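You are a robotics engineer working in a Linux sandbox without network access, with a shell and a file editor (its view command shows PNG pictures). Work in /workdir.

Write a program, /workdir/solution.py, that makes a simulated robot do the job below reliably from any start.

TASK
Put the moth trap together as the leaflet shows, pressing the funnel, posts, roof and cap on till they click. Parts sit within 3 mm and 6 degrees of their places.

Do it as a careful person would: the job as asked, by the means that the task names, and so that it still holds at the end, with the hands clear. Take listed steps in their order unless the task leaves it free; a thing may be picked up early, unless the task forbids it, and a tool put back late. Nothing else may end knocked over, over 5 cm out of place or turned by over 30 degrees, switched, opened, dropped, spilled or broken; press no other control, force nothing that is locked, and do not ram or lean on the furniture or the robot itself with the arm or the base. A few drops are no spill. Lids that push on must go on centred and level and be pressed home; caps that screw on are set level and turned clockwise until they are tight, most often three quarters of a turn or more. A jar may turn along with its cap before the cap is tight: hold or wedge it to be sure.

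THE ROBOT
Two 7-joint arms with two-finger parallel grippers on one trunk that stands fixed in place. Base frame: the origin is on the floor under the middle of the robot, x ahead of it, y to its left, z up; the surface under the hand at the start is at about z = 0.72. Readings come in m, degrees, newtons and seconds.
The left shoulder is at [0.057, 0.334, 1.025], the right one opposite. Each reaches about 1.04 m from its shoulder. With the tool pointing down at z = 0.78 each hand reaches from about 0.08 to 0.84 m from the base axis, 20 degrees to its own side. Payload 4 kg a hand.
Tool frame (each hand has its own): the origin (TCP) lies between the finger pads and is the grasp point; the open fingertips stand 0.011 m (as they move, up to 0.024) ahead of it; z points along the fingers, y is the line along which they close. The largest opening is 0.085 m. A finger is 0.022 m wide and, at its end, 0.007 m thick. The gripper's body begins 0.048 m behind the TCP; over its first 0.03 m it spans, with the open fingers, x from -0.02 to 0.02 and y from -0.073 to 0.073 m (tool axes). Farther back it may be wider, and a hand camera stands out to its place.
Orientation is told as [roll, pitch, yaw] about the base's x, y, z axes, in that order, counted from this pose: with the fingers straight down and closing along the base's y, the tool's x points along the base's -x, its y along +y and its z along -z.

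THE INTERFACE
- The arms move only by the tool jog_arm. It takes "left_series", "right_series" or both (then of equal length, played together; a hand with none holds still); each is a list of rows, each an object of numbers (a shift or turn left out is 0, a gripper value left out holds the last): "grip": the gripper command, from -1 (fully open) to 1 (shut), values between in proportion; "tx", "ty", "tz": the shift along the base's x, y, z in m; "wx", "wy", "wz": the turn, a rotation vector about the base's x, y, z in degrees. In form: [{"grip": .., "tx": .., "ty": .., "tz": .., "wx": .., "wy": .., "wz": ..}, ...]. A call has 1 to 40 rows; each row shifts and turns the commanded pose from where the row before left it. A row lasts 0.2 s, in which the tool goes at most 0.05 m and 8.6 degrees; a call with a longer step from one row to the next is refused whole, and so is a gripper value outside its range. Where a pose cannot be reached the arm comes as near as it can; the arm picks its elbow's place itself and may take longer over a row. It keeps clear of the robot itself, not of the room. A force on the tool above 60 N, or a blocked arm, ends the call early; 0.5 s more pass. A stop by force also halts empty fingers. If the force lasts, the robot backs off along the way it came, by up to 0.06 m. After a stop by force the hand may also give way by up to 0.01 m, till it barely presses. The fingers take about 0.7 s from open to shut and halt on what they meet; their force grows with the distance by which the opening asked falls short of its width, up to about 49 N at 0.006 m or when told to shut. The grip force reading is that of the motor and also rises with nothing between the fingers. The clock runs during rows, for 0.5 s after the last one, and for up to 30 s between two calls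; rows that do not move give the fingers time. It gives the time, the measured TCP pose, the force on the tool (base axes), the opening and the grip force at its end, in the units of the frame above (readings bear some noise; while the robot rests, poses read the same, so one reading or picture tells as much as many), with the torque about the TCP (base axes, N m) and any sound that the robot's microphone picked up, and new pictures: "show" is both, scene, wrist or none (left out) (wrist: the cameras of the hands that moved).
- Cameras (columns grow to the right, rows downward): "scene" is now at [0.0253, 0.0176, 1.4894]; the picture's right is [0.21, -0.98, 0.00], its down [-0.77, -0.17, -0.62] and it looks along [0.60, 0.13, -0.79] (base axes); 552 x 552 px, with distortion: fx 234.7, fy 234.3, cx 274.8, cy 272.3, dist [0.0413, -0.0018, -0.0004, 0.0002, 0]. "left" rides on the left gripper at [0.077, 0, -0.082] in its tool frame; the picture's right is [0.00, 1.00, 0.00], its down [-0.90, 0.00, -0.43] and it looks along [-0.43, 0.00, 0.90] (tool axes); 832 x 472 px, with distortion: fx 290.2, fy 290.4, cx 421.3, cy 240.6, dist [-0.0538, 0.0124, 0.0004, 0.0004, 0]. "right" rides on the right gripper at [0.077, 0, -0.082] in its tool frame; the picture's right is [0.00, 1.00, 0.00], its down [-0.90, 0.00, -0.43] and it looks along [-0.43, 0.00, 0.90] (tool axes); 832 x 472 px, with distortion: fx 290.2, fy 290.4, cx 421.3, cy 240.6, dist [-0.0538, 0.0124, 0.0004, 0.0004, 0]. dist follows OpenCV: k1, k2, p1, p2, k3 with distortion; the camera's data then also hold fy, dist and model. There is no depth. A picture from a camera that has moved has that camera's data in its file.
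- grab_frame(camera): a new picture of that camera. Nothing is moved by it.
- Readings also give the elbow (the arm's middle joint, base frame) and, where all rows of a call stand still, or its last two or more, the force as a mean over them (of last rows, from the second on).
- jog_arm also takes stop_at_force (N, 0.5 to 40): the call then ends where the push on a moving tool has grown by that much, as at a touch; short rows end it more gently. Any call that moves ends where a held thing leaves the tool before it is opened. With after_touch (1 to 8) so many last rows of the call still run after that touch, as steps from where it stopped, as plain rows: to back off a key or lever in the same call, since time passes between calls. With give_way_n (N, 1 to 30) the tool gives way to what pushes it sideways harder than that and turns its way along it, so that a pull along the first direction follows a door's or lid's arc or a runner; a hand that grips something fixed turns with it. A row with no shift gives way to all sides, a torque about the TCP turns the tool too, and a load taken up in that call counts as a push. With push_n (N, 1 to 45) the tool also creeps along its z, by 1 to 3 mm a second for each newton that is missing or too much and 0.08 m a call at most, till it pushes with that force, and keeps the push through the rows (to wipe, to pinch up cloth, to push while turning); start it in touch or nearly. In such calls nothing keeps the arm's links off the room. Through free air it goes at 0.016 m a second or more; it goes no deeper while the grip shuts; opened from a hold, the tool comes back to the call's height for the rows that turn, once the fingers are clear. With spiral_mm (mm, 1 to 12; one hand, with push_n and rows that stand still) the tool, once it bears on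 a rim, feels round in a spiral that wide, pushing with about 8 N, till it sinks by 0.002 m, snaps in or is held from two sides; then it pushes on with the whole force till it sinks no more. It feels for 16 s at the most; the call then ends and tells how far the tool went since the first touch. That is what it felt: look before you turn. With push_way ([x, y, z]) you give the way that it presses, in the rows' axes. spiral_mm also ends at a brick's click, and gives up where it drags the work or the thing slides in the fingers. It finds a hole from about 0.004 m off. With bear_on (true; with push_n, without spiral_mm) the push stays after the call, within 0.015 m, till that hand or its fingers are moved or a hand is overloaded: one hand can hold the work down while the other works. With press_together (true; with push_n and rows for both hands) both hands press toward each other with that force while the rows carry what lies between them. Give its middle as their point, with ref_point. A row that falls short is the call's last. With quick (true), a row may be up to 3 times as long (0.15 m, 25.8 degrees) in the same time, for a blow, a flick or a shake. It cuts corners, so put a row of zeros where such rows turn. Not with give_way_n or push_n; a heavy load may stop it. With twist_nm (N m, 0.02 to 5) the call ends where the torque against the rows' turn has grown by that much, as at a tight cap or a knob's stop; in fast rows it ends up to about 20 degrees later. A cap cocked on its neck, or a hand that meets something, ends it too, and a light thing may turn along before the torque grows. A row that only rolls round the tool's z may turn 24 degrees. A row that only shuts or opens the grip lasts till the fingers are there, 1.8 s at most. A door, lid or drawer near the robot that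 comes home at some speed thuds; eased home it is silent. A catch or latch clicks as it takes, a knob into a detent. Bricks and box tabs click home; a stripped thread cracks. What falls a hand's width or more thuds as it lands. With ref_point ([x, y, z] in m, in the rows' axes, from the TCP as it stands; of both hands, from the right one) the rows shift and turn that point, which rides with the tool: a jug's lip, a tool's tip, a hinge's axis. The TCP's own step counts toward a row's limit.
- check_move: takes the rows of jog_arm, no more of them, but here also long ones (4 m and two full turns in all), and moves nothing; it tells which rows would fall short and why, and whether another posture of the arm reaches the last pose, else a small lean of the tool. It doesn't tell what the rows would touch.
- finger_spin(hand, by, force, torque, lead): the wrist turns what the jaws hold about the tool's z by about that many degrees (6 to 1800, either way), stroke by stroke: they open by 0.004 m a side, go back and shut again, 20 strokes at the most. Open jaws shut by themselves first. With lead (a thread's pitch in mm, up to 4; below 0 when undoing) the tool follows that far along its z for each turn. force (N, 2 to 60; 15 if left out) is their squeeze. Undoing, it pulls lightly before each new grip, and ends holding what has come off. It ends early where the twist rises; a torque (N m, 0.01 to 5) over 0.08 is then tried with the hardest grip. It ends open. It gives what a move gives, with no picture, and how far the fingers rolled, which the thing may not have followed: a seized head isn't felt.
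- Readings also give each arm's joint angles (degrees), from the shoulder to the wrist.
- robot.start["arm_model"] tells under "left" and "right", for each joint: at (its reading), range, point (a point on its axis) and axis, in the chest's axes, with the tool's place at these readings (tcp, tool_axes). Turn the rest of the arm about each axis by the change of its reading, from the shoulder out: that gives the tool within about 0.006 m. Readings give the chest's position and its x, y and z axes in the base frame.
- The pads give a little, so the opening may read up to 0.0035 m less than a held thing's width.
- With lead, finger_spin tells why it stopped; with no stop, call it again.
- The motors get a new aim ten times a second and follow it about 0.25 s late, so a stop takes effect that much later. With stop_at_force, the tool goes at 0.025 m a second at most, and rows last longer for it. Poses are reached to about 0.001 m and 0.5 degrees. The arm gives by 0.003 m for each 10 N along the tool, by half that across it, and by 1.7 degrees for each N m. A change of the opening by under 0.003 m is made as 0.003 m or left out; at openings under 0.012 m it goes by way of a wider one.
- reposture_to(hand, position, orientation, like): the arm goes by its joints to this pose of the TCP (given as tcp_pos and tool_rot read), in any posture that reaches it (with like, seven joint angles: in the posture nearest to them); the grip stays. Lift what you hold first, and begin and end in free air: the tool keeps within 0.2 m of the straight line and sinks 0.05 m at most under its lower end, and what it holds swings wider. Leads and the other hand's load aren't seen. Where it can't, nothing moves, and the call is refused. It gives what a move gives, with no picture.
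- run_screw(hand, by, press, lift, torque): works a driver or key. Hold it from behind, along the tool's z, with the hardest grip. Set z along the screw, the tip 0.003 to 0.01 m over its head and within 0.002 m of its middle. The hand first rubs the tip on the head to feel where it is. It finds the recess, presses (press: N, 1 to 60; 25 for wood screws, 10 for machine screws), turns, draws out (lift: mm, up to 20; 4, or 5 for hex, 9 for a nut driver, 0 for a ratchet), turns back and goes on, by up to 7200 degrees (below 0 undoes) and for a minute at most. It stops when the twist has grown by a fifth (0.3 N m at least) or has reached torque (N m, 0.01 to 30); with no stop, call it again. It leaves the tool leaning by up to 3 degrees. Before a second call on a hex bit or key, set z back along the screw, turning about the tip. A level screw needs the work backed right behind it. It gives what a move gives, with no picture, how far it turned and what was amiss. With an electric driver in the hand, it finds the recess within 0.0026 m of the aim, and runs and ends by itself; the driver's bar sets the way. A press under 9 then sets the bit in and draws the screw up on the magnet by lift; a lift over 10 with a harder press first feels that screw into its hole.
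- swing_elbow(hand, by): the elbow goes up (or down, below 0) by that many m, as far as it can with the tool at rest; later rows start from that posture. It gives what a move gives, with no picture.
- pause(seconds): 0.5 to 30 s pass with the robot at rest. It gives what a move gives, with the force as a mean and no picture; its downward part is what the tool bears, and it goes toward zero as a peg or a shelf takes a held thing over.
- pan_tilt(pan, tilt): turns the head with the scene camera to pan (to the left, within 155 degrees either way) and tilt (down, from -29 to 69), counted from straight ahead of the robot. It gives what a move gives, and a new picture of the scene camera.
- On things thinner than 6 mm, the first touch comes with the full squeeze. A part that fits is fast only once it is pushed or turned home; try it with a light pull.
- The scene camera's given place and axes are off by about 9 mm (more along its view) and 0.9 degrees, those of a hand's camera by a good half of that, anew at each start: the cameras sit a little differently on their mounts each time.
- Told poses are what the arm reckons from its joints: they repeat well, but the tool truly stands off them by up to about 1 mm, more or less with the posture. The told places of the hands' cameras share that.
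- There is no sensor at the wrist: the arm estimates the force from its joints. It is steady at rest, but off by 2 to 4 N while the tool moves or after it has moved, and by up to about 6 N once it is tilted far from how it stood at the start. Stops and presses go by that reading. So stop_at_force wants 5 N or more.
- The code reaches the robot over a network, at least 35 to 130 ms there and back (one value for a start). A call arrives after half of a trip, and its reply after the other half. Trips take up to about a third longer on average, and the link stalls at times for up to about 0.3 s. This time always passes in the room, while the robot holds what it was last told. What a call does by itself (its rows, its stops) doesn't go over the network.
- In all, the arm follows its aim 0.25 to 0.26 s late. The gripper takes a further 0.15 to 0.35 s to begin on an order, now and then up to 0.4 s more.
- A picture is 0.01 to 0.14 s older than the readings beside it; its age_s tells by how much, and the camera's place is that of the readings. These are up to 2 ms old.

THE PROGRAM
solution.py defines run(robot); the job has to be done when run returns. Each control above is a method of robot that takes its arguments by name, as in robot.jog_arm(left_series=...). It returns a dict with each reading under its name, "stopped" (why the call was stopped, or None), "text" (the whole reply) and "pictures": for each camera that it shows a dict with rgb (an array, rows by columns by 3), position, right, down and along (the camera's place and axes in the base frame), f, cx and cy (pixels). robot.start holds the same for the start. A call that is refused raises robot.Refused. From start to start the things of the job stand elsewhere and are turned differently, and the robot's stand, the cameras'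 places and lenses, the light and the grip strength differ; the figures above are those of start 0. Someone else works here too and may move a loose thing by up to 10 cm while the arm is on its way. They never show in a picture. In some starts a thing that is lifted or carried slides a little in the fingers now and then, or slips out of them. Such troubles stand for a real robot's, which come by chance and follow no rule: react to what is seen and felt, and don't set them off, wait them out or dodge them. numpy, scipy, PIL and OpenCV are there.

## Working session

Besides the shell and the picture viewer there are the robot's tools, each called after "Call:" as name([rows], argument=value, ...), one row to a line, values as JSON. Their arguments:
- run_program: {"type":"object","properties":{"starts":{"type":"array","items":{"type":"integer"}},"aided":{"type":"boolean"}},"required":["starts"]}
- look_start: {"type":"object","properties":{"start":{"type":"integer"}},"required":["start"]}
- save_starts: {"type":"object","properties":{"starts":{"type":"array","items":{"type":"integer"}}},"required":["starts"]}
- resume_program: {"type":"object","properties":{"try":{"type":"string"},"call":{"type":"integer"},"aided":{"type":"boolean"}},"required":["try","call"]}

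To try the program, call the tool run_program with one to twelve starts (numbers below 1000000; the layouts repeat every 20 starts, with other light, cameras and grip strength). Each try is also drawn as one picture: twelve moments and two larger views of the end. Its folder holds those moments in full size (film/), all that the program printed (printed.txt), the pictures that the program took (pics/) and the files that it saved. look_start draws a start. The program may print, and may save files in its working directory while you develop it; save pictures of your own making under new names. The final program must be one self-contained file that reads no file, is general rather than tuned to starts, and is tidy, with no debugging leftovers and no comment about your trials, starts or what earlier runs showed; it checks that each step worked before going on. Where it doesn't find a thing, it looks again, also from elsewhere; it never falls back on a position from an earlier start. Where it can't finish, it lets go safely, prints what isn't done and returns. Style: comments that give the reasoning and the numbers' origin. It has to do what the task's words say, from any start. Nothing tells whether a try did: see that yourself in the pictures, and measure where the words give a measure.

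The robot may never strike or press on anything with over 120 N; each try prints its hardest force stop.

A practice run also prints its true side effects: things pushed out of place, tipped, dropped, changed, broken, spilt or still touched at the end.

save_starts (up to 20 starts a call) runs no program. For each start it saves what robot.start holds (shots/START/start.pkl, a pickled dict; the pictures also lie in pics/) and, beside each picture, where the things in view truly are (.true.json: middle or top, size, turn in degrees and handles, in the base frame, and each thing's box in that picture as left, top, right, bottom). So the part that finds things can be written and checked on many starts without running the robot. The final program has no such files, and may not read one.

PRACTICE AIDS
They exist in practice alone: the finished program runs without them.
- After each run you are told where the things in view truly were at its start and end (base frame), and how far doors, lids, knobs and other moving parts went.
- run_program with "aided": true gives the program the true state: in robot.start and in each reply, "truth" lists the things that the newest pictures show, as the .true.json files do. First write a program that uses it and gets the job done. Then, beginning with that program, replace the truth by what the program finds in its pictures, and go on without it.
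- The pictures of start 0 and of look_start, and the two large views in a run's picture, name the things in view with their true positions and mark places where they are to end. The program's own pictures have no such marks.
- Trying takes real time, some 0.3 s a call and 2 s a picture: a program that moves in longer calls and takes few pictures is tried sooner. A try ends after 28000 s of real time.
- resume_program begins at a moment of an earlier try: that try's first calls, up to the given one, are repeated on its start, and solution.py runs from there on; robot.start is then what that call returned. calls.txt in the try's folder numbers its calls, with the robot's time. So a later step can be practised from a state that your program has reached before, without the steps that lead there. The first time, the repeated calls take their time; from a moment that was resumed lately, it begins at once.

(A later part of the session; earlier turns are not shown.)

View /workdir/pics/m.png

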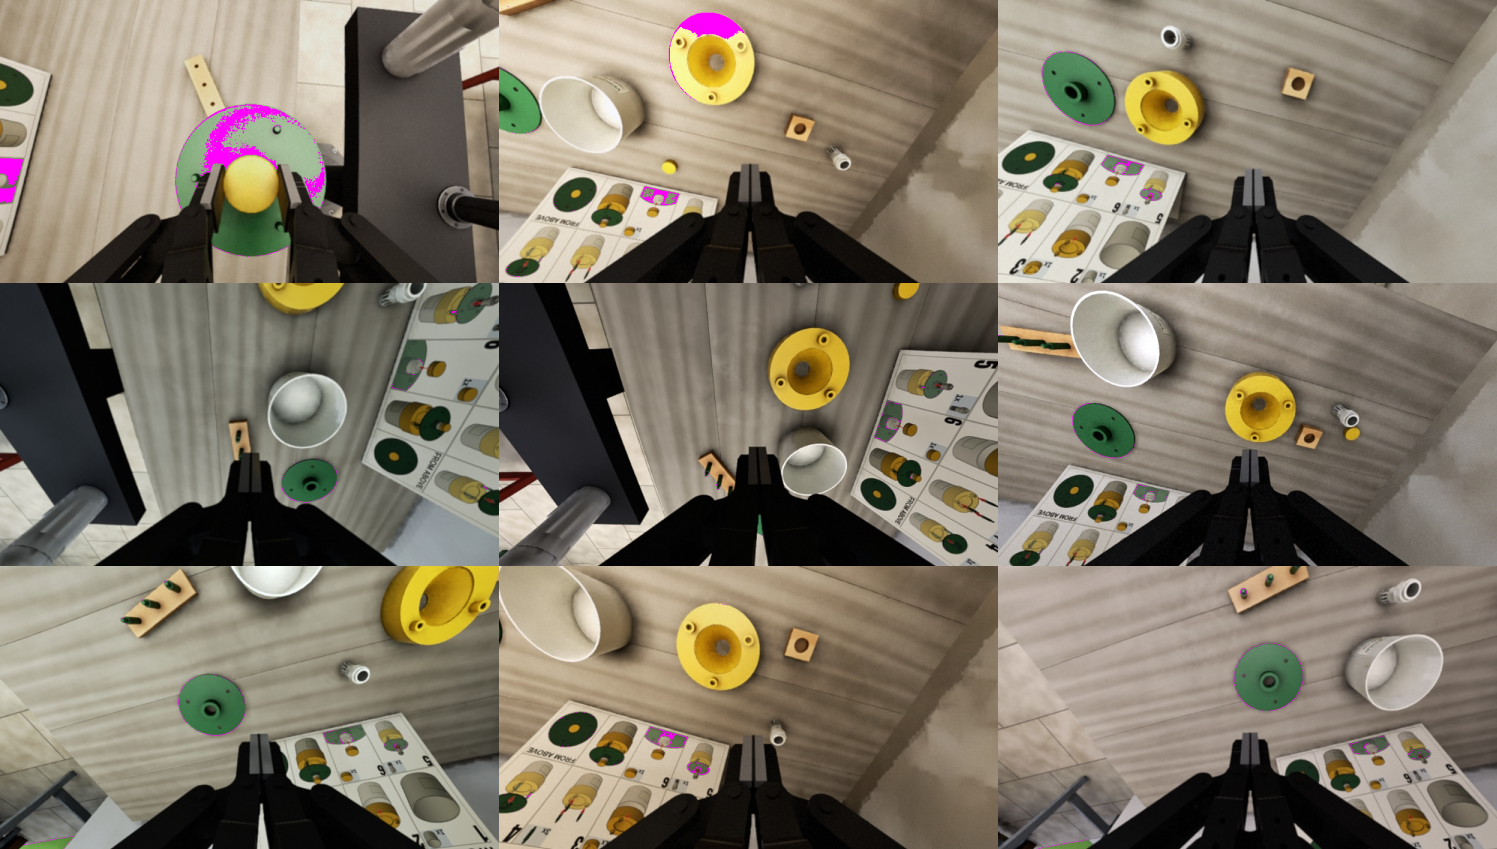

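```bash
cd /workdir && wc -l src/*.py && cat src/a_head.py src/b_shapes.py src/c_vision.py
```

```text
   96 src/a_head.py
  214 src/b_shapes.py
  302 src/c_vision.py
  199 src/d_find.py
  237 src/e_hand.py
  120 src/f_plan.py
  476 src/g_job.py
 1644 total
"""Put the moth trap together: bucket, funnel, three posts, roof, lure cage, cap.

Parts are found by fitting models of their round outlines to the hand cameras' pictures. Just
before a part goes in, both it and the trap are measured again, because the trap slides easily
and a part may have shifted in the fingers. Lengths are in m, angles in degrees, forces in N.
"""
import contextlib
import copy
import functools
import itertools
from dataclasses import dataclass, replace

import cv2
import numpy as np
from numpy.linalg import inv, norm
from scipy.ndimage import gaussian_filter1d, label, map_coordinates
from scipy.optimize import minimize
from scipy.spatial.transform import Rotation, Slerp

TABLE = 0.72                        # height of the work top, as the task gives it
UP = np.array([0.0, 0.0, 1.0])
DOWNWARD = np.diag([-1.0, 1.0, -1.0])       # the tool's axes at roll = pitch = yaw = 0


class Setback(Exception):
    """A step did not work, but it can be begun again after a fresh look."""


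class Lost(Setback):
    """The part has left the fingers."""


class OutOfReach(Setback):
    """The arm fell short of its goal, though nothing was in its way."""


# ---------------------------------------------------------------------------------- poses

def pose(rotation=np.eye(3), place=(0, 0, 0)):
    T = np.eye(4)
    T[:3, :3], T[:3, 3] = rotation, place
    return T


def shift(*place):
    return pose(place=place)


def rotation(vector):
    return cv2.Rodrigues(np.radians(np.asarray(vector, float)))[0]


def turn(x=0.0, y=0.0, z=0.0):
    return pose(rotation([x, y, z]))


def rotation_vector(R):
    return Rotation.from_matrix(R).as_rotvec(degrees=True)


def apply(T, points):
    return np.asarray(points) @ T[:3, :3].T + T[:3, 3]


def unit(v):
    return v / np.maximum(norm(v, axis=-1, keepdims=True), 1e-12)


def angle_between(a, b):
    return np.degrees(np.arccos(np.clip(unit(a) @ unit(b), -1, 1)))


def swing(a, b):
    """Rotation vector of the shortest turn from direction a to direction b."""
    axis = np.cross(a, b)
    return (unit(axis) if norm(axis) > 1e-9 else np.array([1.0, 0, 0])) * angle_between(a, b)


def heading(v):
    return np.degrees(np.arctan2(v[1], v[0]))


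def wrapped(angle, period=360):
    return (angle + period / 2) % period - period / 2


def tool_pose(place, yaw, lean=(0, 0, 0)):
    return pose(rotation(lean) @ rotation([0, 0, yaw]) @ DOWNWARD, place)


def yaw_and_lean(T):
    """The inverse of tool_pose."""
    lean = swing(-UP, T[:3, 2])
    return heading((rotation(-lean) @ T[:3, :3] @ DOWNWARD)[:, 0]), lean



# ------------------------------------------------------------------------------- the parts

YELLOW, GREEN, WHITE, ORANGE, HIDDEN = range(5)


class Shape:
    """Cylinders along the z axis, and the circles that show on their faces."""

    def __init__(self, solids, circles=(), keyed=False, two_way=False, scale=0.001):
        in_metres = np.array([1] + [scale] * 5)
        # colour, x, y, radius, foot, top
        self.solids = np.reshape(solids, (-1, 6)) * in_metres
        # colour, x, y, radius (below 0 on an underside), height, 1 if lighter within or else -1
        self.circles = np.reshape(circles, (-1, 6)) * np.r_[in_metres[:5], 1]
        self.keyed = keyed      # whether it has the three sockets or holes that give it a turn
        self.two_way = two_way  # whether it has the same outline with its ends swapped
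        self.colour = int(self.solids[self.solids[:, 3].argmax(), 0])
        self.radius, self.height = self.solids[:, 3].max(), self.solids[:, 5].max()

    def joined(self, other, place):
        x, y, z = place
        return Shape(np.r_[self.solids, other.solids + [0, x, y, 0, z, z]],
                     np.r_[self.circles, other.circles + [0, x, y, 0, z, 0]], keyed=True, scale=1)

    def about(self, middle, turn):
        """The pose that has its middle at a place."""
        return pose(turn, middle) @ shift(0, 0, -self.height / 2)

    @functools.cache
    def ring_samples(self, spacing):
        """Rows of point, tangent, colour, radius and sign along all circles; rims have sign 0."""
        rims = [(*solid[:4], z, 0) for solid in self.solids for z in solid[4:]]
        return np.array([
            (x + radius * np.cos(a), y + radius * np.sin(a), z, -np.sin(a), np.cos(a), 0,
             colour, radius, sign) for colour, x, y, radius, z, sign in [*self.circles, *rims]
            for a in np.linspace(0, 2 * np.pi, int(np.clip(6 * abs(radius), 0.04, 0.3) / spacing), False)])

    def flank_samples(self, eye, spacing):
        """The same along the lines where the cylinders' flanks turn away from the eye."""
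        rows = []
        for (colour, x, y, radius, foot, top), side in itertools.product(self.solids, (1, -1)):
            away = np.hypot(eye[0] - x, eye[1] - y)
            if away > 1.2 * radius:
                a = np.arctan2(eye[1] - y, eye[0] - x) + side * np.arccos(radius / away)
                x, y = x + radius * np.cos(a), y + radius * np.sin(a)
                rows += [(x, y, z, 0, 0, 1, colour, radius, 0)
                         for z in np.arange(foot + 0.001, top, spacing)]
        return np.reshape(rows, (-1, 9))

    def distance(self, points):
        """How far the points are from the nearest cylinder; 0 within one."""
        _, x, y, radius, foot, top = self.solids.T
        px, py, pz = points.T[..., None]
        beside, beyond = np.hypot(px - x, py - y) - radius, np.maximum(foot - pz, pz - top)
        return np.hypot(np.maximum(beside, 0), np.maximum(beyond, 0)).min(-1)

    def entry(self, eye, rays, shrink=0.0):
        """How far each ray goes until it enters each cylinder; infinity if it passes by."""
        _, x, y, radius, foot, top = self.solids.T
        off, flat, rise = eye[:2] - np.c_[x, y], rays[:, :2], rays[:, 2:] + 1e-12
        a = np.sum(flat ** 2, 1, keepdims=True) + 1e-12
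        middle = -flat @ off.T / a
        square = middle ** 2 - (np.sum(off ** 2, 1) - (radius - shrink) ** 2) / a
        half = np.sqrt(np.abs(square))
        ends = (foot + shrink - eye[2]) / rise, (top - shrink - eye[2]) / rise
        near = np.maximum(middle - half, np.minimum(*ends))
        far = np.minimum(middle + half, np.maximum(*ends))
        return np.where((square > 0) & (near < far) & (far > 0), near, np.inf)


# Sizes in mm from the middle of each part's foot, as measured in close pictures of the parts.
SOCKETS = [59 * rotation([0, 0, angle])[:2, 0] for angle in (0, 120, 240)]
BUCKET = Shape([(WHITE, 0, 0, 66, 0, 96), (WHITE, 0, 0, 72, 96, 100)],
               [(WHITE, 0, 0, 72, 100, 1), (WHITE, 0, 0, 69, 100, -1)])
FUNNEL = Shape([(YELLOW, 0, 0, 76, 0, 55)] + [(YELLOW, *s, 9.3, 55, 68.3) for s in SOCKETS],
               [(YELLOW, 0, 0, 44, 55, -1)] + [(YELLOW, *s, 4.3, 67, -1) for s in SOCKETS]
               + [(YELLOW, *s, 9, 68.3, 1) for s in SOCKETS], keyed=True)
POST = Shape([(GREEN, 0, 0, 2.8, 0, 61), (GREEN, 0, 0, 4, 2, 59), (GREEN, 0, 0, 6.5, 12.5, 48.5)],
             two_way=True)
ROOF = Shape([(GREEN, 0, 0, 81.5, 0, 6), (GREEN, 0, 0, 22, 6, 25)],
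             [(GREEN, 0, 0, 21.8, 25, 1), (GREEN, 0, 0, 13.6, 24, -1)]
             + [(GREEN, *s, 4.6, 6, -1) for s in SOCKETS], keyed=True)
CAGE = Shape([(WHITE, 0, 0, 13.25, 0, 51), (WHITE, 0, 0, 17.5, 51, 66), (WHITE, 0, 0, 14, 66, 72)],
             [(WHITE, 0, 0, 10.5, 72, -1)])
CAP = Shape([(YELLOW, 0, 0, 18.5, 0, 16)], [(YELLOW, 0, 0, -14.3, 0, -1)], two_way=True)


class Thing:
    """A shape at a pose. `doubt` holds the likely errors of that pose: three shifts and three
    turns in the axes of `pivot`, or in the base's axes about the thing's middle. Without one, the
    thing rests at a known height and slope, which are off only by the arm's own error."""

    def __init__(self, shape, T=np.eye(4), doubt=None, pivot=None):
        self.shape, self.T, self.pivot = shape, T, pivot
        self.rest = (T[2, 3], T[2, 2]) if doubt is None else None
        self.doubt = np.array((0.02, 0.02, 0.0007, 0.2, 0.2, 10) if doubt is None else doubt)
        self.propped = False                    # whether it leans on something or lies on top of it
        self.agreement = self.edges_seen = 0    # the share and number of its edges that were found

    def level(self):
        """Put a resting thing back as it rests, so that errors do not add up from fit to fit."""
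        if self.rest:
            (height, rise), axis = self.rest, self.T[:3, 2]
            wanted = np.r_[unit(axis[:2]) * np.sqrt(max(1 - rise ** 2, 0)), rise]
            self.T = self.shape.about(self.middle, rotation(swing(axis, wanted)) @ self.T[:3, :3])
            self.T[2, 3] = height

    def moved(self, T):
        return Thing(self.shape, T @ self.T, None if self.rest else self.doubt,
                     None if self.pivot is None else T @ self.pivot)

    def reversed(self):
        """The same with its ends swapped."""
        other = Thing(self.shape, self.T @ shift(0, 0, self.shape.height) @ turn(x=180))
        other.propped = self.propped
        return other

    @property
    def middle(self):
        return apply(self.T, UP * self.shape.height / 2)

    @property
    def merit(self):
        return self.edges_seen * self.agreement ** 2

    @property
    def lies(self):
        return self.T[2, 2] < 0.7

    def distance(self, points):
        return self.shape.distance(apply(inv(self.T), points))

    def entry(self, eye, rays, shrink=0.0):
        return self.shape.entry(apply(inv(self.T), eye), rays @ self.T[:3, :3], shrink)

    def columns(self):
        """Upright columns (x, y, radius, top) from the table up that hold all of it."""
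        _, x, y, radius, foot, top = self.shape.solids.T
        if not self.lies:
            tops = apply(self.T, np.c_[x, y, top])
            return np.c_[tops[:, :2], radius, tops[:, 2] + radius * norm(self.T[:2, 2])]
        axis = apply(self.T, np.linspace(0, self.shape.height, 5)[:, None] * UP)
        return np.c_[axis[:, :2], np.full(5, self.shape.radius), axis[:, 2] + self.shape.radius]


def lying(shape, height, slope=0):
    """A shape on its side with its middle at that height, every 15 degrees round."""
    return [Thing(shape, turn(z=yaw) @ shape.about(UP * height, rotation([0, 90 - slope, 0])))
            for yaw in range(0, 180 if shape.two_way else 360, 15)]


def turned(frames, step):
    return [turn(z=yaw) @ frame for frame in frames for yaw in range(0, 360, step)]


@dataclass(eq=False)
class Part:
    """How a part may be found, held and fitted."""
    name: str
    shape: Shape
    grips: list                 # frames of the places to hold: z along them, y across the jaws
    width: float                # what the jaws close on
    floor: float                # the lowest that a fingertip may go on it
    seat: tuple = (0, 0, 0)     # its foot in the finished trap, from the bucket's foot
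    depth: float = 0.0          # how far above its seat it rests if it misses the opening
    face: tuple = ()            # the jaws' gap and the height at which their tips can press on it
    clicks: bool = True
    upright: Thing = None       # how it stands on the table, if not simply on its foot
    fallen: tuple = ()          # how it may lie on the table after a fall

    def held_otherwise(self):
        """For a part that has fallen awkwardly: the funnel by a boss from any side, any other from
        end to end, which needs no room between it and something tall beside it."""
        if self.shape is FUNNEL:
            return replace(self, grips=[grip @ turn(z=yaw) for grip in self.grips
                                        for yaw in (-30, -15, 15, 30)])
        middle = shift(0, 0, self.shape.height / 2) @ turn(x=90)
        return replace(self, grips=turned([middle, middle @ turn(z=180)], 90),
                       width=self.shape.height, floor=-1)


def parts_in_order():
    """The bucket, then the other parts in the leaflet's order."""
    def all_round(height):
        return turned([shift(0, 0, height)], 15)

    def from_either_end(shape, height):
        return all_round(height) + [Thing(shape).reversed().T @ grip for grip in all_round(height)]

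    # The bucket is held by its wall, which leans out by 5.7 degrees.
    wall = [shift(0, 0.0693, 0.088) @ turn(x=-5.7) @ turn(z=yaw) for yaw in (0, 180)]
    # The funnel is too wide for the jaws. A boss closed on radially bears its weight squarely.
    boss = [shift(0.059, 0, 0.062) @ turn(z=yaw) for yaw in (90, 270)]
    # The rack hides a post's lower pin and holds it 7.5 mm off the table.
    racked = Shape(np.maximum(POST.solids, [0, 0, 0, 0, 0.0125, 0]), scale=1)
    posts = [Part(f'post {k + 1}', POST, from_either_end(POST, 0.04), width=0.013, floor=0.022,
                  seat=(*socket / 1000, 0.147), depth=0.012, face=(0, 0.061),
                  upright=Thing(racked, shift(0, 0, 0.0075)),
                  fallen=lying(POST, 0.0065)) for k, socket in enumerate(SOCKETS)]
    return [
        Part('bucket', BUCKET, turned(wall, 20), width=0.004, floor=0.07),
        Part('funnel', FUNNEL, turned(boss, 120), width=0.019, floor=0.0568,
             seat=(0, 0, 0.091), depth=0.009, face=(0.085, 0.055)),
        *posts,
        Part('roof', ROOF, all_round(0.017), width=0.044, floor=0.0085,
             seat=(0, 0, 0.1953), depth=0.0125, face=(0.028, 0.025)),
        Part('lure cage', CAGE, all_round(0.06), width=0.035, floor=0.0525,
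             seat=(0, 0, 0.168), depth=0.052, face=(0.021, 0.072), clicks=False,
             fallen=lying(CAGE, 0.0163, slope=4.9)),
        Part('cap', CAP, from_either_end(CAP, 0.009), width=0.037, floor=0.002,
             seat=(0, 0, 0.234), depth=0.006, face=(0, 0.016),
             fallen=lying(CAP, 0.0185))]


# ---------------------------------------------------------------------------------- seeing

# Weights of red, green and blue. The first three mixes rise across the outline of a yellow, green
# or white part, the next three across the holes and steps on its faces. The last is brightness.
MIXES = np.float32([[0.4, 0.4, -0.8], [-1, 0.5, 0], [0, 0, 0],
                    [0.5, 0.5, -0.3], [-1, 1.5, 0], [0.3, 0.5, 0.2]])
BRIGHTNESS = 5


def fingertip(gap):
    """How far the fingertips stand ahead of the TCP; the linkage swings them back as it opens."""
    return np.interp(gap, [0, 0.015, 0.04, 0.06, 0.085], [0.0237, 0.024, 0.0223, 0.0189, 0.0107])


class View:
    """A picture from a hand's camera, with the tool's pose at which it was taken."""

    def __init__(self, picture, hand):
        self.hand, self.tool, self.gap = hand, hand.tool, hand.gap
        self.focal = np.array([picture['f'], picture['fy']])
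        self.centre, self.lens = np.array([picture['cx'], picture['cy']]), picture['dist']
        rgb = picture['rgb'].astype(np.float32)
< truncated lines 343-351 >
...saturation > 0.3) & (hue > 50 - 14 * saturation) & (hue < 70)] = YELLOW
        # Glossy green mirrors the yellow and orange around it, which turns its dark flanks olive.
        self.colours[(saturation > 0.2) & (hue >= np.where(value < 60, 55, 70)) & (hue < 170)] = GREEN
        self.colours[value < 15] = GREEN        # the only part that shade turns this dark
        self.hide_fingers()
        # The pixels that hint at a part of each colour. White has to stand out from the table.
        self.hints = [self.colours == colour for colour in (YELLOW, GREEN, WHITE)]
        self.hints[WHITE] &= cv2.morphologyEx(self.mixes[BRIGHTNESS], cv2.MORPH_TOPHAT,
                                              np.ones((45, 45))) > 30

    @property
    def camera(self):
        return self.tool @ self.hand.mount

    @property
    def eye(self):
        return self.camera[:3, 3]

    def project(self, points):
        x, y, z = apply(inv(self.camera), points).T
        x, y = x / np.maximum(z, 0.01), y / np.maximum(z, 0.01)
        k1, k2, p1, p2, _ = self.lens
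        r2 = np.minimum(x * x + y * y, 9)
        radial = 1 + k1 * r2 + k2 * r2 * r2
        return np.stack([x * radial + 2 * p1 * x * y + p2 * (r2 + 2 * x * x),
                         y * radial + 2 * p2 * x * y + p1 * (r2 + 2 * y * y)],
                        -1) * self.focal + self.centre

    def rays(self, pixels):
        flat = (np.reshape(pixels, (-1, 1, 2)) - self.centre) / self.focal
        flat = cv2.undistortPoints(flat, np.eye(3), self.lens)[:, 0]
        return unit(np.c_[flat, np.ones(len(flat))] @ self.camera[:3, :3].T)

    def at_height(self, pixel, height):
        ray = self.rays(pixel)[0]
        return self.eye + ray * (height - self.eye[2]) / ray[2]

    def hide_fingers(self):
        half, tip = self.gap / 2, fingertip(self.gap)
        # Corners of one finger's pad and links in the tool's axes, traced in the pictures.
        pad = [(0.01, half, tip), (0.01, half + 0.007, tip), (0.0065, half + 0.013, tip - 0.007),
               (0.011, half, tip - 0.038), (0.0065, half + 0.016, tip - 0.04)]
        links = [(0.0065, y, z) for y, z in ((half, tip - 0.039), (half + 0.033, tip - 0.04),
                                             (0.083, -0.052), (0.083, -0.065), (0, -0.065))]
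        mask = np.zeros_like(self.colours)
        for block, side in itertools.product((pad, links), (1, -1)):
            corners = np.r_[np.multiply(block, (1, side, 1)), np.multiply(block, (-1, side, 1))]
            outline = cv2.convexHull(self.project(apply(self.tool, corners)).astype(np.int32))
            cv2.fillConvexPoly(mask, outline, 1)
        mask = cv2.dilate(mask, np.ones((5, 5), np.uint8))
        mask[:3] = mask[-3:] = mask[:, :3] = mask[:, -3:] = 1
        self.colours[mask > 0] = HIDDEN

    def with_nothing_hidden(self):
        bare = copy.copy(self)
        bare.colours = np.zeros_like(self.colours)
        return bare

    def index(self, pixels):
        nearest = np.clip(np.rint(pixels), 0, self.size - 1).astype(int)
        return nearest[..., 1], nearest[..., 0]

    def colour_at(self, pixels):
        return self.colours[self.index(pixels)]


class Edges:
    """The edges that a thing ought to show in a view: points on them, and for each the pixel
    direction in which its mix of colours rises."""

    def __init__(self, view, thing, others=(), spacing=0.0025):
        shape, T = thing.shape, thing.T
        eye = apply(inv(T), view.eye)
        samples = np.r_[shape.ring_samples(spacing), shape.flank_samples(eye, spacing)]
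        points, tangents = samples[:, :3], samples[:, 3:6]
        colours, radii, signs = samples[:, 6].astype(int), samples[:, 7], samples[:, 8]
        places = apply(T, points)
        pixels = view.project(places)
        along = view.project(apply(T, points + tangents * 1e-4)) - pixels
        normals = unit(along)[:, ::-1] * (1, -1)
        ranges = norm(points - eye, axis=1)

        # The rim or flank of a cylinder is outline only where its colour ends there.
        own = shape.solids[:, 0] == colours[:, None]
        ahead, behind = ((np.isfinite(shape.entry(eye, view.rays(pixels + step * normals)
                                                  @ T[:3, :3])) & own).any(1) for step in (1, -1))
        outline = signs == 0
        keep = ~outline | (ahead != behind)
        # Tangents run anticlockwise, so the normals of a circle in view point into it.
        normals *= np.where(outline, 2 * ahead - 1, signs)[:, None]
        keep &= outline | (np.sign(radii) * (eye[2] - points[:, 2]) > 0.2 * ranges)
        keep &= view.colour_at(pixels) != HIDDEN
        keep &= shape.entry(eye, unit(points - eye), 0.0004).min(1) > ranges - 0.003
        for other in others:
            keep &= other.entry(view.eye, unit(places - view.eye), -0.001).min(1) > ranges
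        # The bucket tapers, which cylinders cannot show: only its rim counts.
        keep &= ~(outline & (colours == WHITE) & (radii > 0.05))

        self.view = view
        self.places, self.pixels, self.normals = places[keep], pixels[keep], normals[keep]
        self.colours, self.outline = colours[keep], outline[keep]
        self.mix = self.colours + 3 * ~self.outline
        self.sizes = np.abs(radii / ranges * view.focal[0])[keep]
        # Yellow and white may be lighter or darker than what lies behind them. The cameras blur
        # colour more than brightness, so a step of brightness either way sharpens their outline.
        self.either_way = self.outline & (self.colours != GREEN)

    def misfit(self, reach):
        """Pixels along each normal to the real edge; NaN where there is none within reach."""
        view, steps = self.view, np.arange(-reach - 2, reach + 2.1, 0.5)
        line = self.pixels[:, None] + self.normals[:, None] * steps[:, None]
        across = self.normals[:, None, ::-1] * (1, -1)
        spots = np.moveaxis([line - across, line, line + across], 3, 0)[::-1]

        def rise(mix):
            profile = map_coordinates(view.mixes, np.broadcast_arrays(mix, *spots), order=1).mean(0)
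            return 2 * gaussian_filter1d(profile, 1.2, order=1, mode='nearest')

        slope = rise(self.mix[:, None]) + np.abs(rise(BRIGHTNESS)) * self.either_way[:, None]
        before, here, after = slope[:, :-2], slope[:, 1:-1], slope[:, 2:]
        nearness = 1 - 0.7 * (steps[1:-1] / np.clip(self.sizes, 2, reach)[:, None]) ** 2
        # 2.5 grey levels a pixel is above both the grain and the figure of the wood.
        peak = (here > 2.5) & (here >= before) & (here > after) & (nearness > 0.2)
        peak &= view.colour_at(line[:, 1:-1]) != HIDDEN
        inside = view.colour_at(line[:, 1:-1] + 2.5 * self.normals[:, None])
        peak &= (inside == self.colours[:, None]) | ~self.outline[:, None]
        best = np.arange(len(line)), np.argmax(here * nearness * peak, 1)
        a, b, c = before[best], here[best], after[best]
        found = steps[1:-1][best[1]] + 0.25 * (a - c) / np.minimum(a - 2 * b + c, -1e-6)
        return np.where(peak[best], found, np.nan)

    def best_shift(self, reach):
        """Slide the edges over the picture: how well they fit at best (0 to 1), and where."""
        if len(self.pixels) < 15:
            return 0.0, np.zeros(2)
        view, steps = self.view, np.arange(-reach, reach + 1, 1 + reach // 12)
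        shifts = np.stack(np.meshgrid(steps, steps), -1).reshape(-1, 2)
        some = slice(None, None, 1 + len(self.pixels) // (60 if reach > 12 else 300))
        flat = np.array([1, view.size[0]])      # from a pixel to its place in the flattened picture
        high, low = (np.rint(self.pixels[some] + k * self.normals[some]).astype(int) @ flat[:, None]
                     + shifts @ flat for k in (2, -2))

        def rise(mix):
            start = mix * view.colours.size
            return view.mixes.take(high + start, mode='clip') - view.mixes.take(low + start, mode='clip')

        strength = rise(self.mix[some, None]) + np.abs(rise(BRIGHTNESS)) * self.either_way[some, None]
        inside, outside = view.colours.take(high, mode='clip'), view.colours.take(low, mode='clip')
        strength *= (inside == self.colours[some, None]) | ~self.outline[some, None]
        strength *= (inside != HIDDEN) & (outside != HIDDEN)
        scores = np.tanh(strength / 30).mean(0)
        return scores.max(), shifts[scores.argmax()]

    def leverage(self, frame):
        """Pixels that they move for a unit shift along, and a degree's turn about, a frame's axes."""
        pull = np.stack([np.sum((self.view.project(self.places + nudge) - self.pixels) * self.normals, 1)
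                         for nudge in np.eye(3) * 1e-5], 1) * 1e5
        torque = np.radians(np.cross(self.places - frame[:3, 3], pull))
        return np.c_[pull @ frame[:3, :3], torque @ frame[:3, :3]]


class PadEdges(Edges):
    """Three straight edges of each open finger's pad, 22 by 7 mm (task), which are dark against
    the table. They tell where the camera sits relative to the TCP."""

    def __init__(self, view):
        half, tip = view.gap / 2, fingertip(view.gap)
        # Where each edge begins and ends, its number of points, and a way that leads off the pad.
        lines = [((-0.011, half, tip - 0.004), (-0.011, half, tip - 0.034), 20, (-1, 0, 0)),
                 ((-0.008, half, tip), (0.008, half, tip), 12, (0, -1, 0)),
                 ((0.011, half + 0.002, tip), (0.011, half + 0.006, tip), 6, (0, 0, 1))]
        points, along, off = (np.concatenate([np.r_[each, each * (1, -1, 1)] for each in column])
                              for column in zip(*[(np.linspace(a, b, n), np.tile(np.subtract(b, a), (n, 1)),
                                                   np.tile(way, (n, 1))) for a, b, n, way in lines]))
        self.view, self.places = view.with_nothing_hidden(), apply(view.tool, points)
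        self.pixels = view.project(self.places)
        along, off = (view.project(apply(view.tool, points + way * 1e-4)) - self.pixels
                      for way in (along, off))
        normals = unit(along)[:, ::-1] * (1, -1)
        self.normals = normals * np.sign(np.sum(normals * off, 1, keepdims=True))
        self.mix = self.colours = np.full(len(points), BRIGHTNESS)
        self.outline = self.either_way = np.zeros(len(points), bool)
        self.sizes = np.full(len(points), 20)


def displaced(T, step, pivot):
    return pivot @ pose(rotation(step[3:]), step[:3]) @ inv(pivot) @ T


def adjust(things, views, reaches=(4, 2.5, 2), behind=(), hands=()):
    """Move the things, and the given hands' cameras on their mounts, until their edges fit the
    pictures. Each pose is drawn back to where it began as far as its doubt warrants."""
    for thing in things:
        thing.level()
    pivots = [shift(*t.middle) if t.pivot is None else t.pivot for t in things]
    # The unknowns come in sixes. A mount is off by some 5 mm and 0.5 degrees (task). The rest
    # only take up small errors: the arm's from view to view, and the way blur moves an edge.
    slot = {owner: k for k, owner in enumerate([*things, *hands, *views])}
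    doubt = np.array([t.doubt for t in things] + [np.repeat([0.005, 0.5], 3)] * len(hands)
                     + [np.repeat([0.0002, 0.04], 3) * (len(views) > 1)] * len(views)
                     + [np.full(6, 0.3)])
    small, total = slice(-len(views) - 1, None), np.zeros(doubt.shape)
    for reach in reaches:
        seen = [(Edges(view, thing, [t for t in (*things, *behind) if t is not thing]), view, thing)
                for view in views for thing in things]
        seen += [(PadEdges(view), view, None) for view in views if hands and view.gap > 0.08]
        rows, misfits, owners = [], [], []
        for edges, view, thing in seen:
            row = np.zeros((len(edges.pixels), *doubt.shape))
            if thing:
                row[:, slot[thing]] = edges.leverage(pivots[slot[thing]])
                row[:, slot[view]] = -edges.leverage(view.camera)
            if hands:
                row[:, slot[view.hand]] = -edges.leverage(view.camera)
            row[:, -1] = np.eye(6)[edges.mix]
            row *= doubt
            misfits.append(edges.misfit(reach) - np.sum((row * total)[:, small], (1, 2)))
            rows.append(row.reshape(len(row), doubt.size))
            owners.append(np.full(len(row), slot[thing or view.hand]))
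        rows, misfits, owners = map(np.concatenate, (rows, misfits, owners))
        J, e = rows[np.isfinite(misfits)], misfits[np.isfinite(misfits)]
        step = np.zeros(doubt.size)
        for tolerance in np.geomspace(2 * reach, reach / 4, 8):
            # Stray edges lose their weight. Neighbours err alike, so each counts as true to 0.7 px.
            weighted = J.T / (1 + ((e - J @ step) / tolerance) ** 2) / 0.7 ** 2
            step = np.linalg.solve(weighted @ J + np.eye(doubt.size), weighted @ e - total.ravel())
        fits = np.abs(np.nan_to_num(misfits - rows @ step, nan=9)) < 1
        total += step.reshape(-1, 6)
        step = step.reshape(-1, 6) * doubt
        for k, thing in enumerate(things):
            thing.T = displaced(thing.T, step[k], pivots[k])
        for hand in hands:
            hand.mount = displaced(hand.mount, step[slot[hand]], hand.mount)
        for owner in (*things, *hands):
            owner.edges_seen = fits[owners == slot[owner]].sum()
            owner.agreement = owner.edges_seen / max(np.sum(owners == slot[owner]), 1)


def slid(view, thing, reach, others=()):
    """The thing's best score within `reach` pixels, and the thing moved level to that place."""
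    edges = Edges(view, thing, others, spacing=0.004)
    score, offset = edges.best_shift(reach)
    if score == 0:
        return score, thing
    place = edges.places.mean(0)
    return score, thing.moved(shift(*view.at_height(view.project(place) + offset, place[2]) - place))


SLIDE, TURN = np.eye(6)[[2, 5]]     # unit steps along and about a pivot's z axis


def searched(thing, views, step, amounts, others=()):
    """The pose that explains most edges, of those that many steps from the thing's own."""
    def evidence(amount):
        trial = Thing(thing.shape, displaced(thing.T, step * amount, pivot))
        total = sum(edges.best_shift(1)[0] * len(edges.pixels)
                    for edges in (Edges(view, trial, others) for view in views))
        return total + 2 * (amount == 0)        # it stays as it is unless that is clearly worse

    pivot = thing.T if thing.pivot is None else thing.pivot
    return displaced(thing.T, step * max(amounts, key=evidence), pivot)


def refit(thing, views, others=()):
    """Fit a thing that is about in its place. The turn of one with sockets has to be searched for,
    because its rim fits in any turn and the sockets are small."""
    adjust([thing], views, (5, 3), others)
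    if thing.shape.keyed:
        thing.T = searched(thing, views, TURN, np.arange(-60, 60, 1.5), others)
    adjust([thing], views, behind=others)
```

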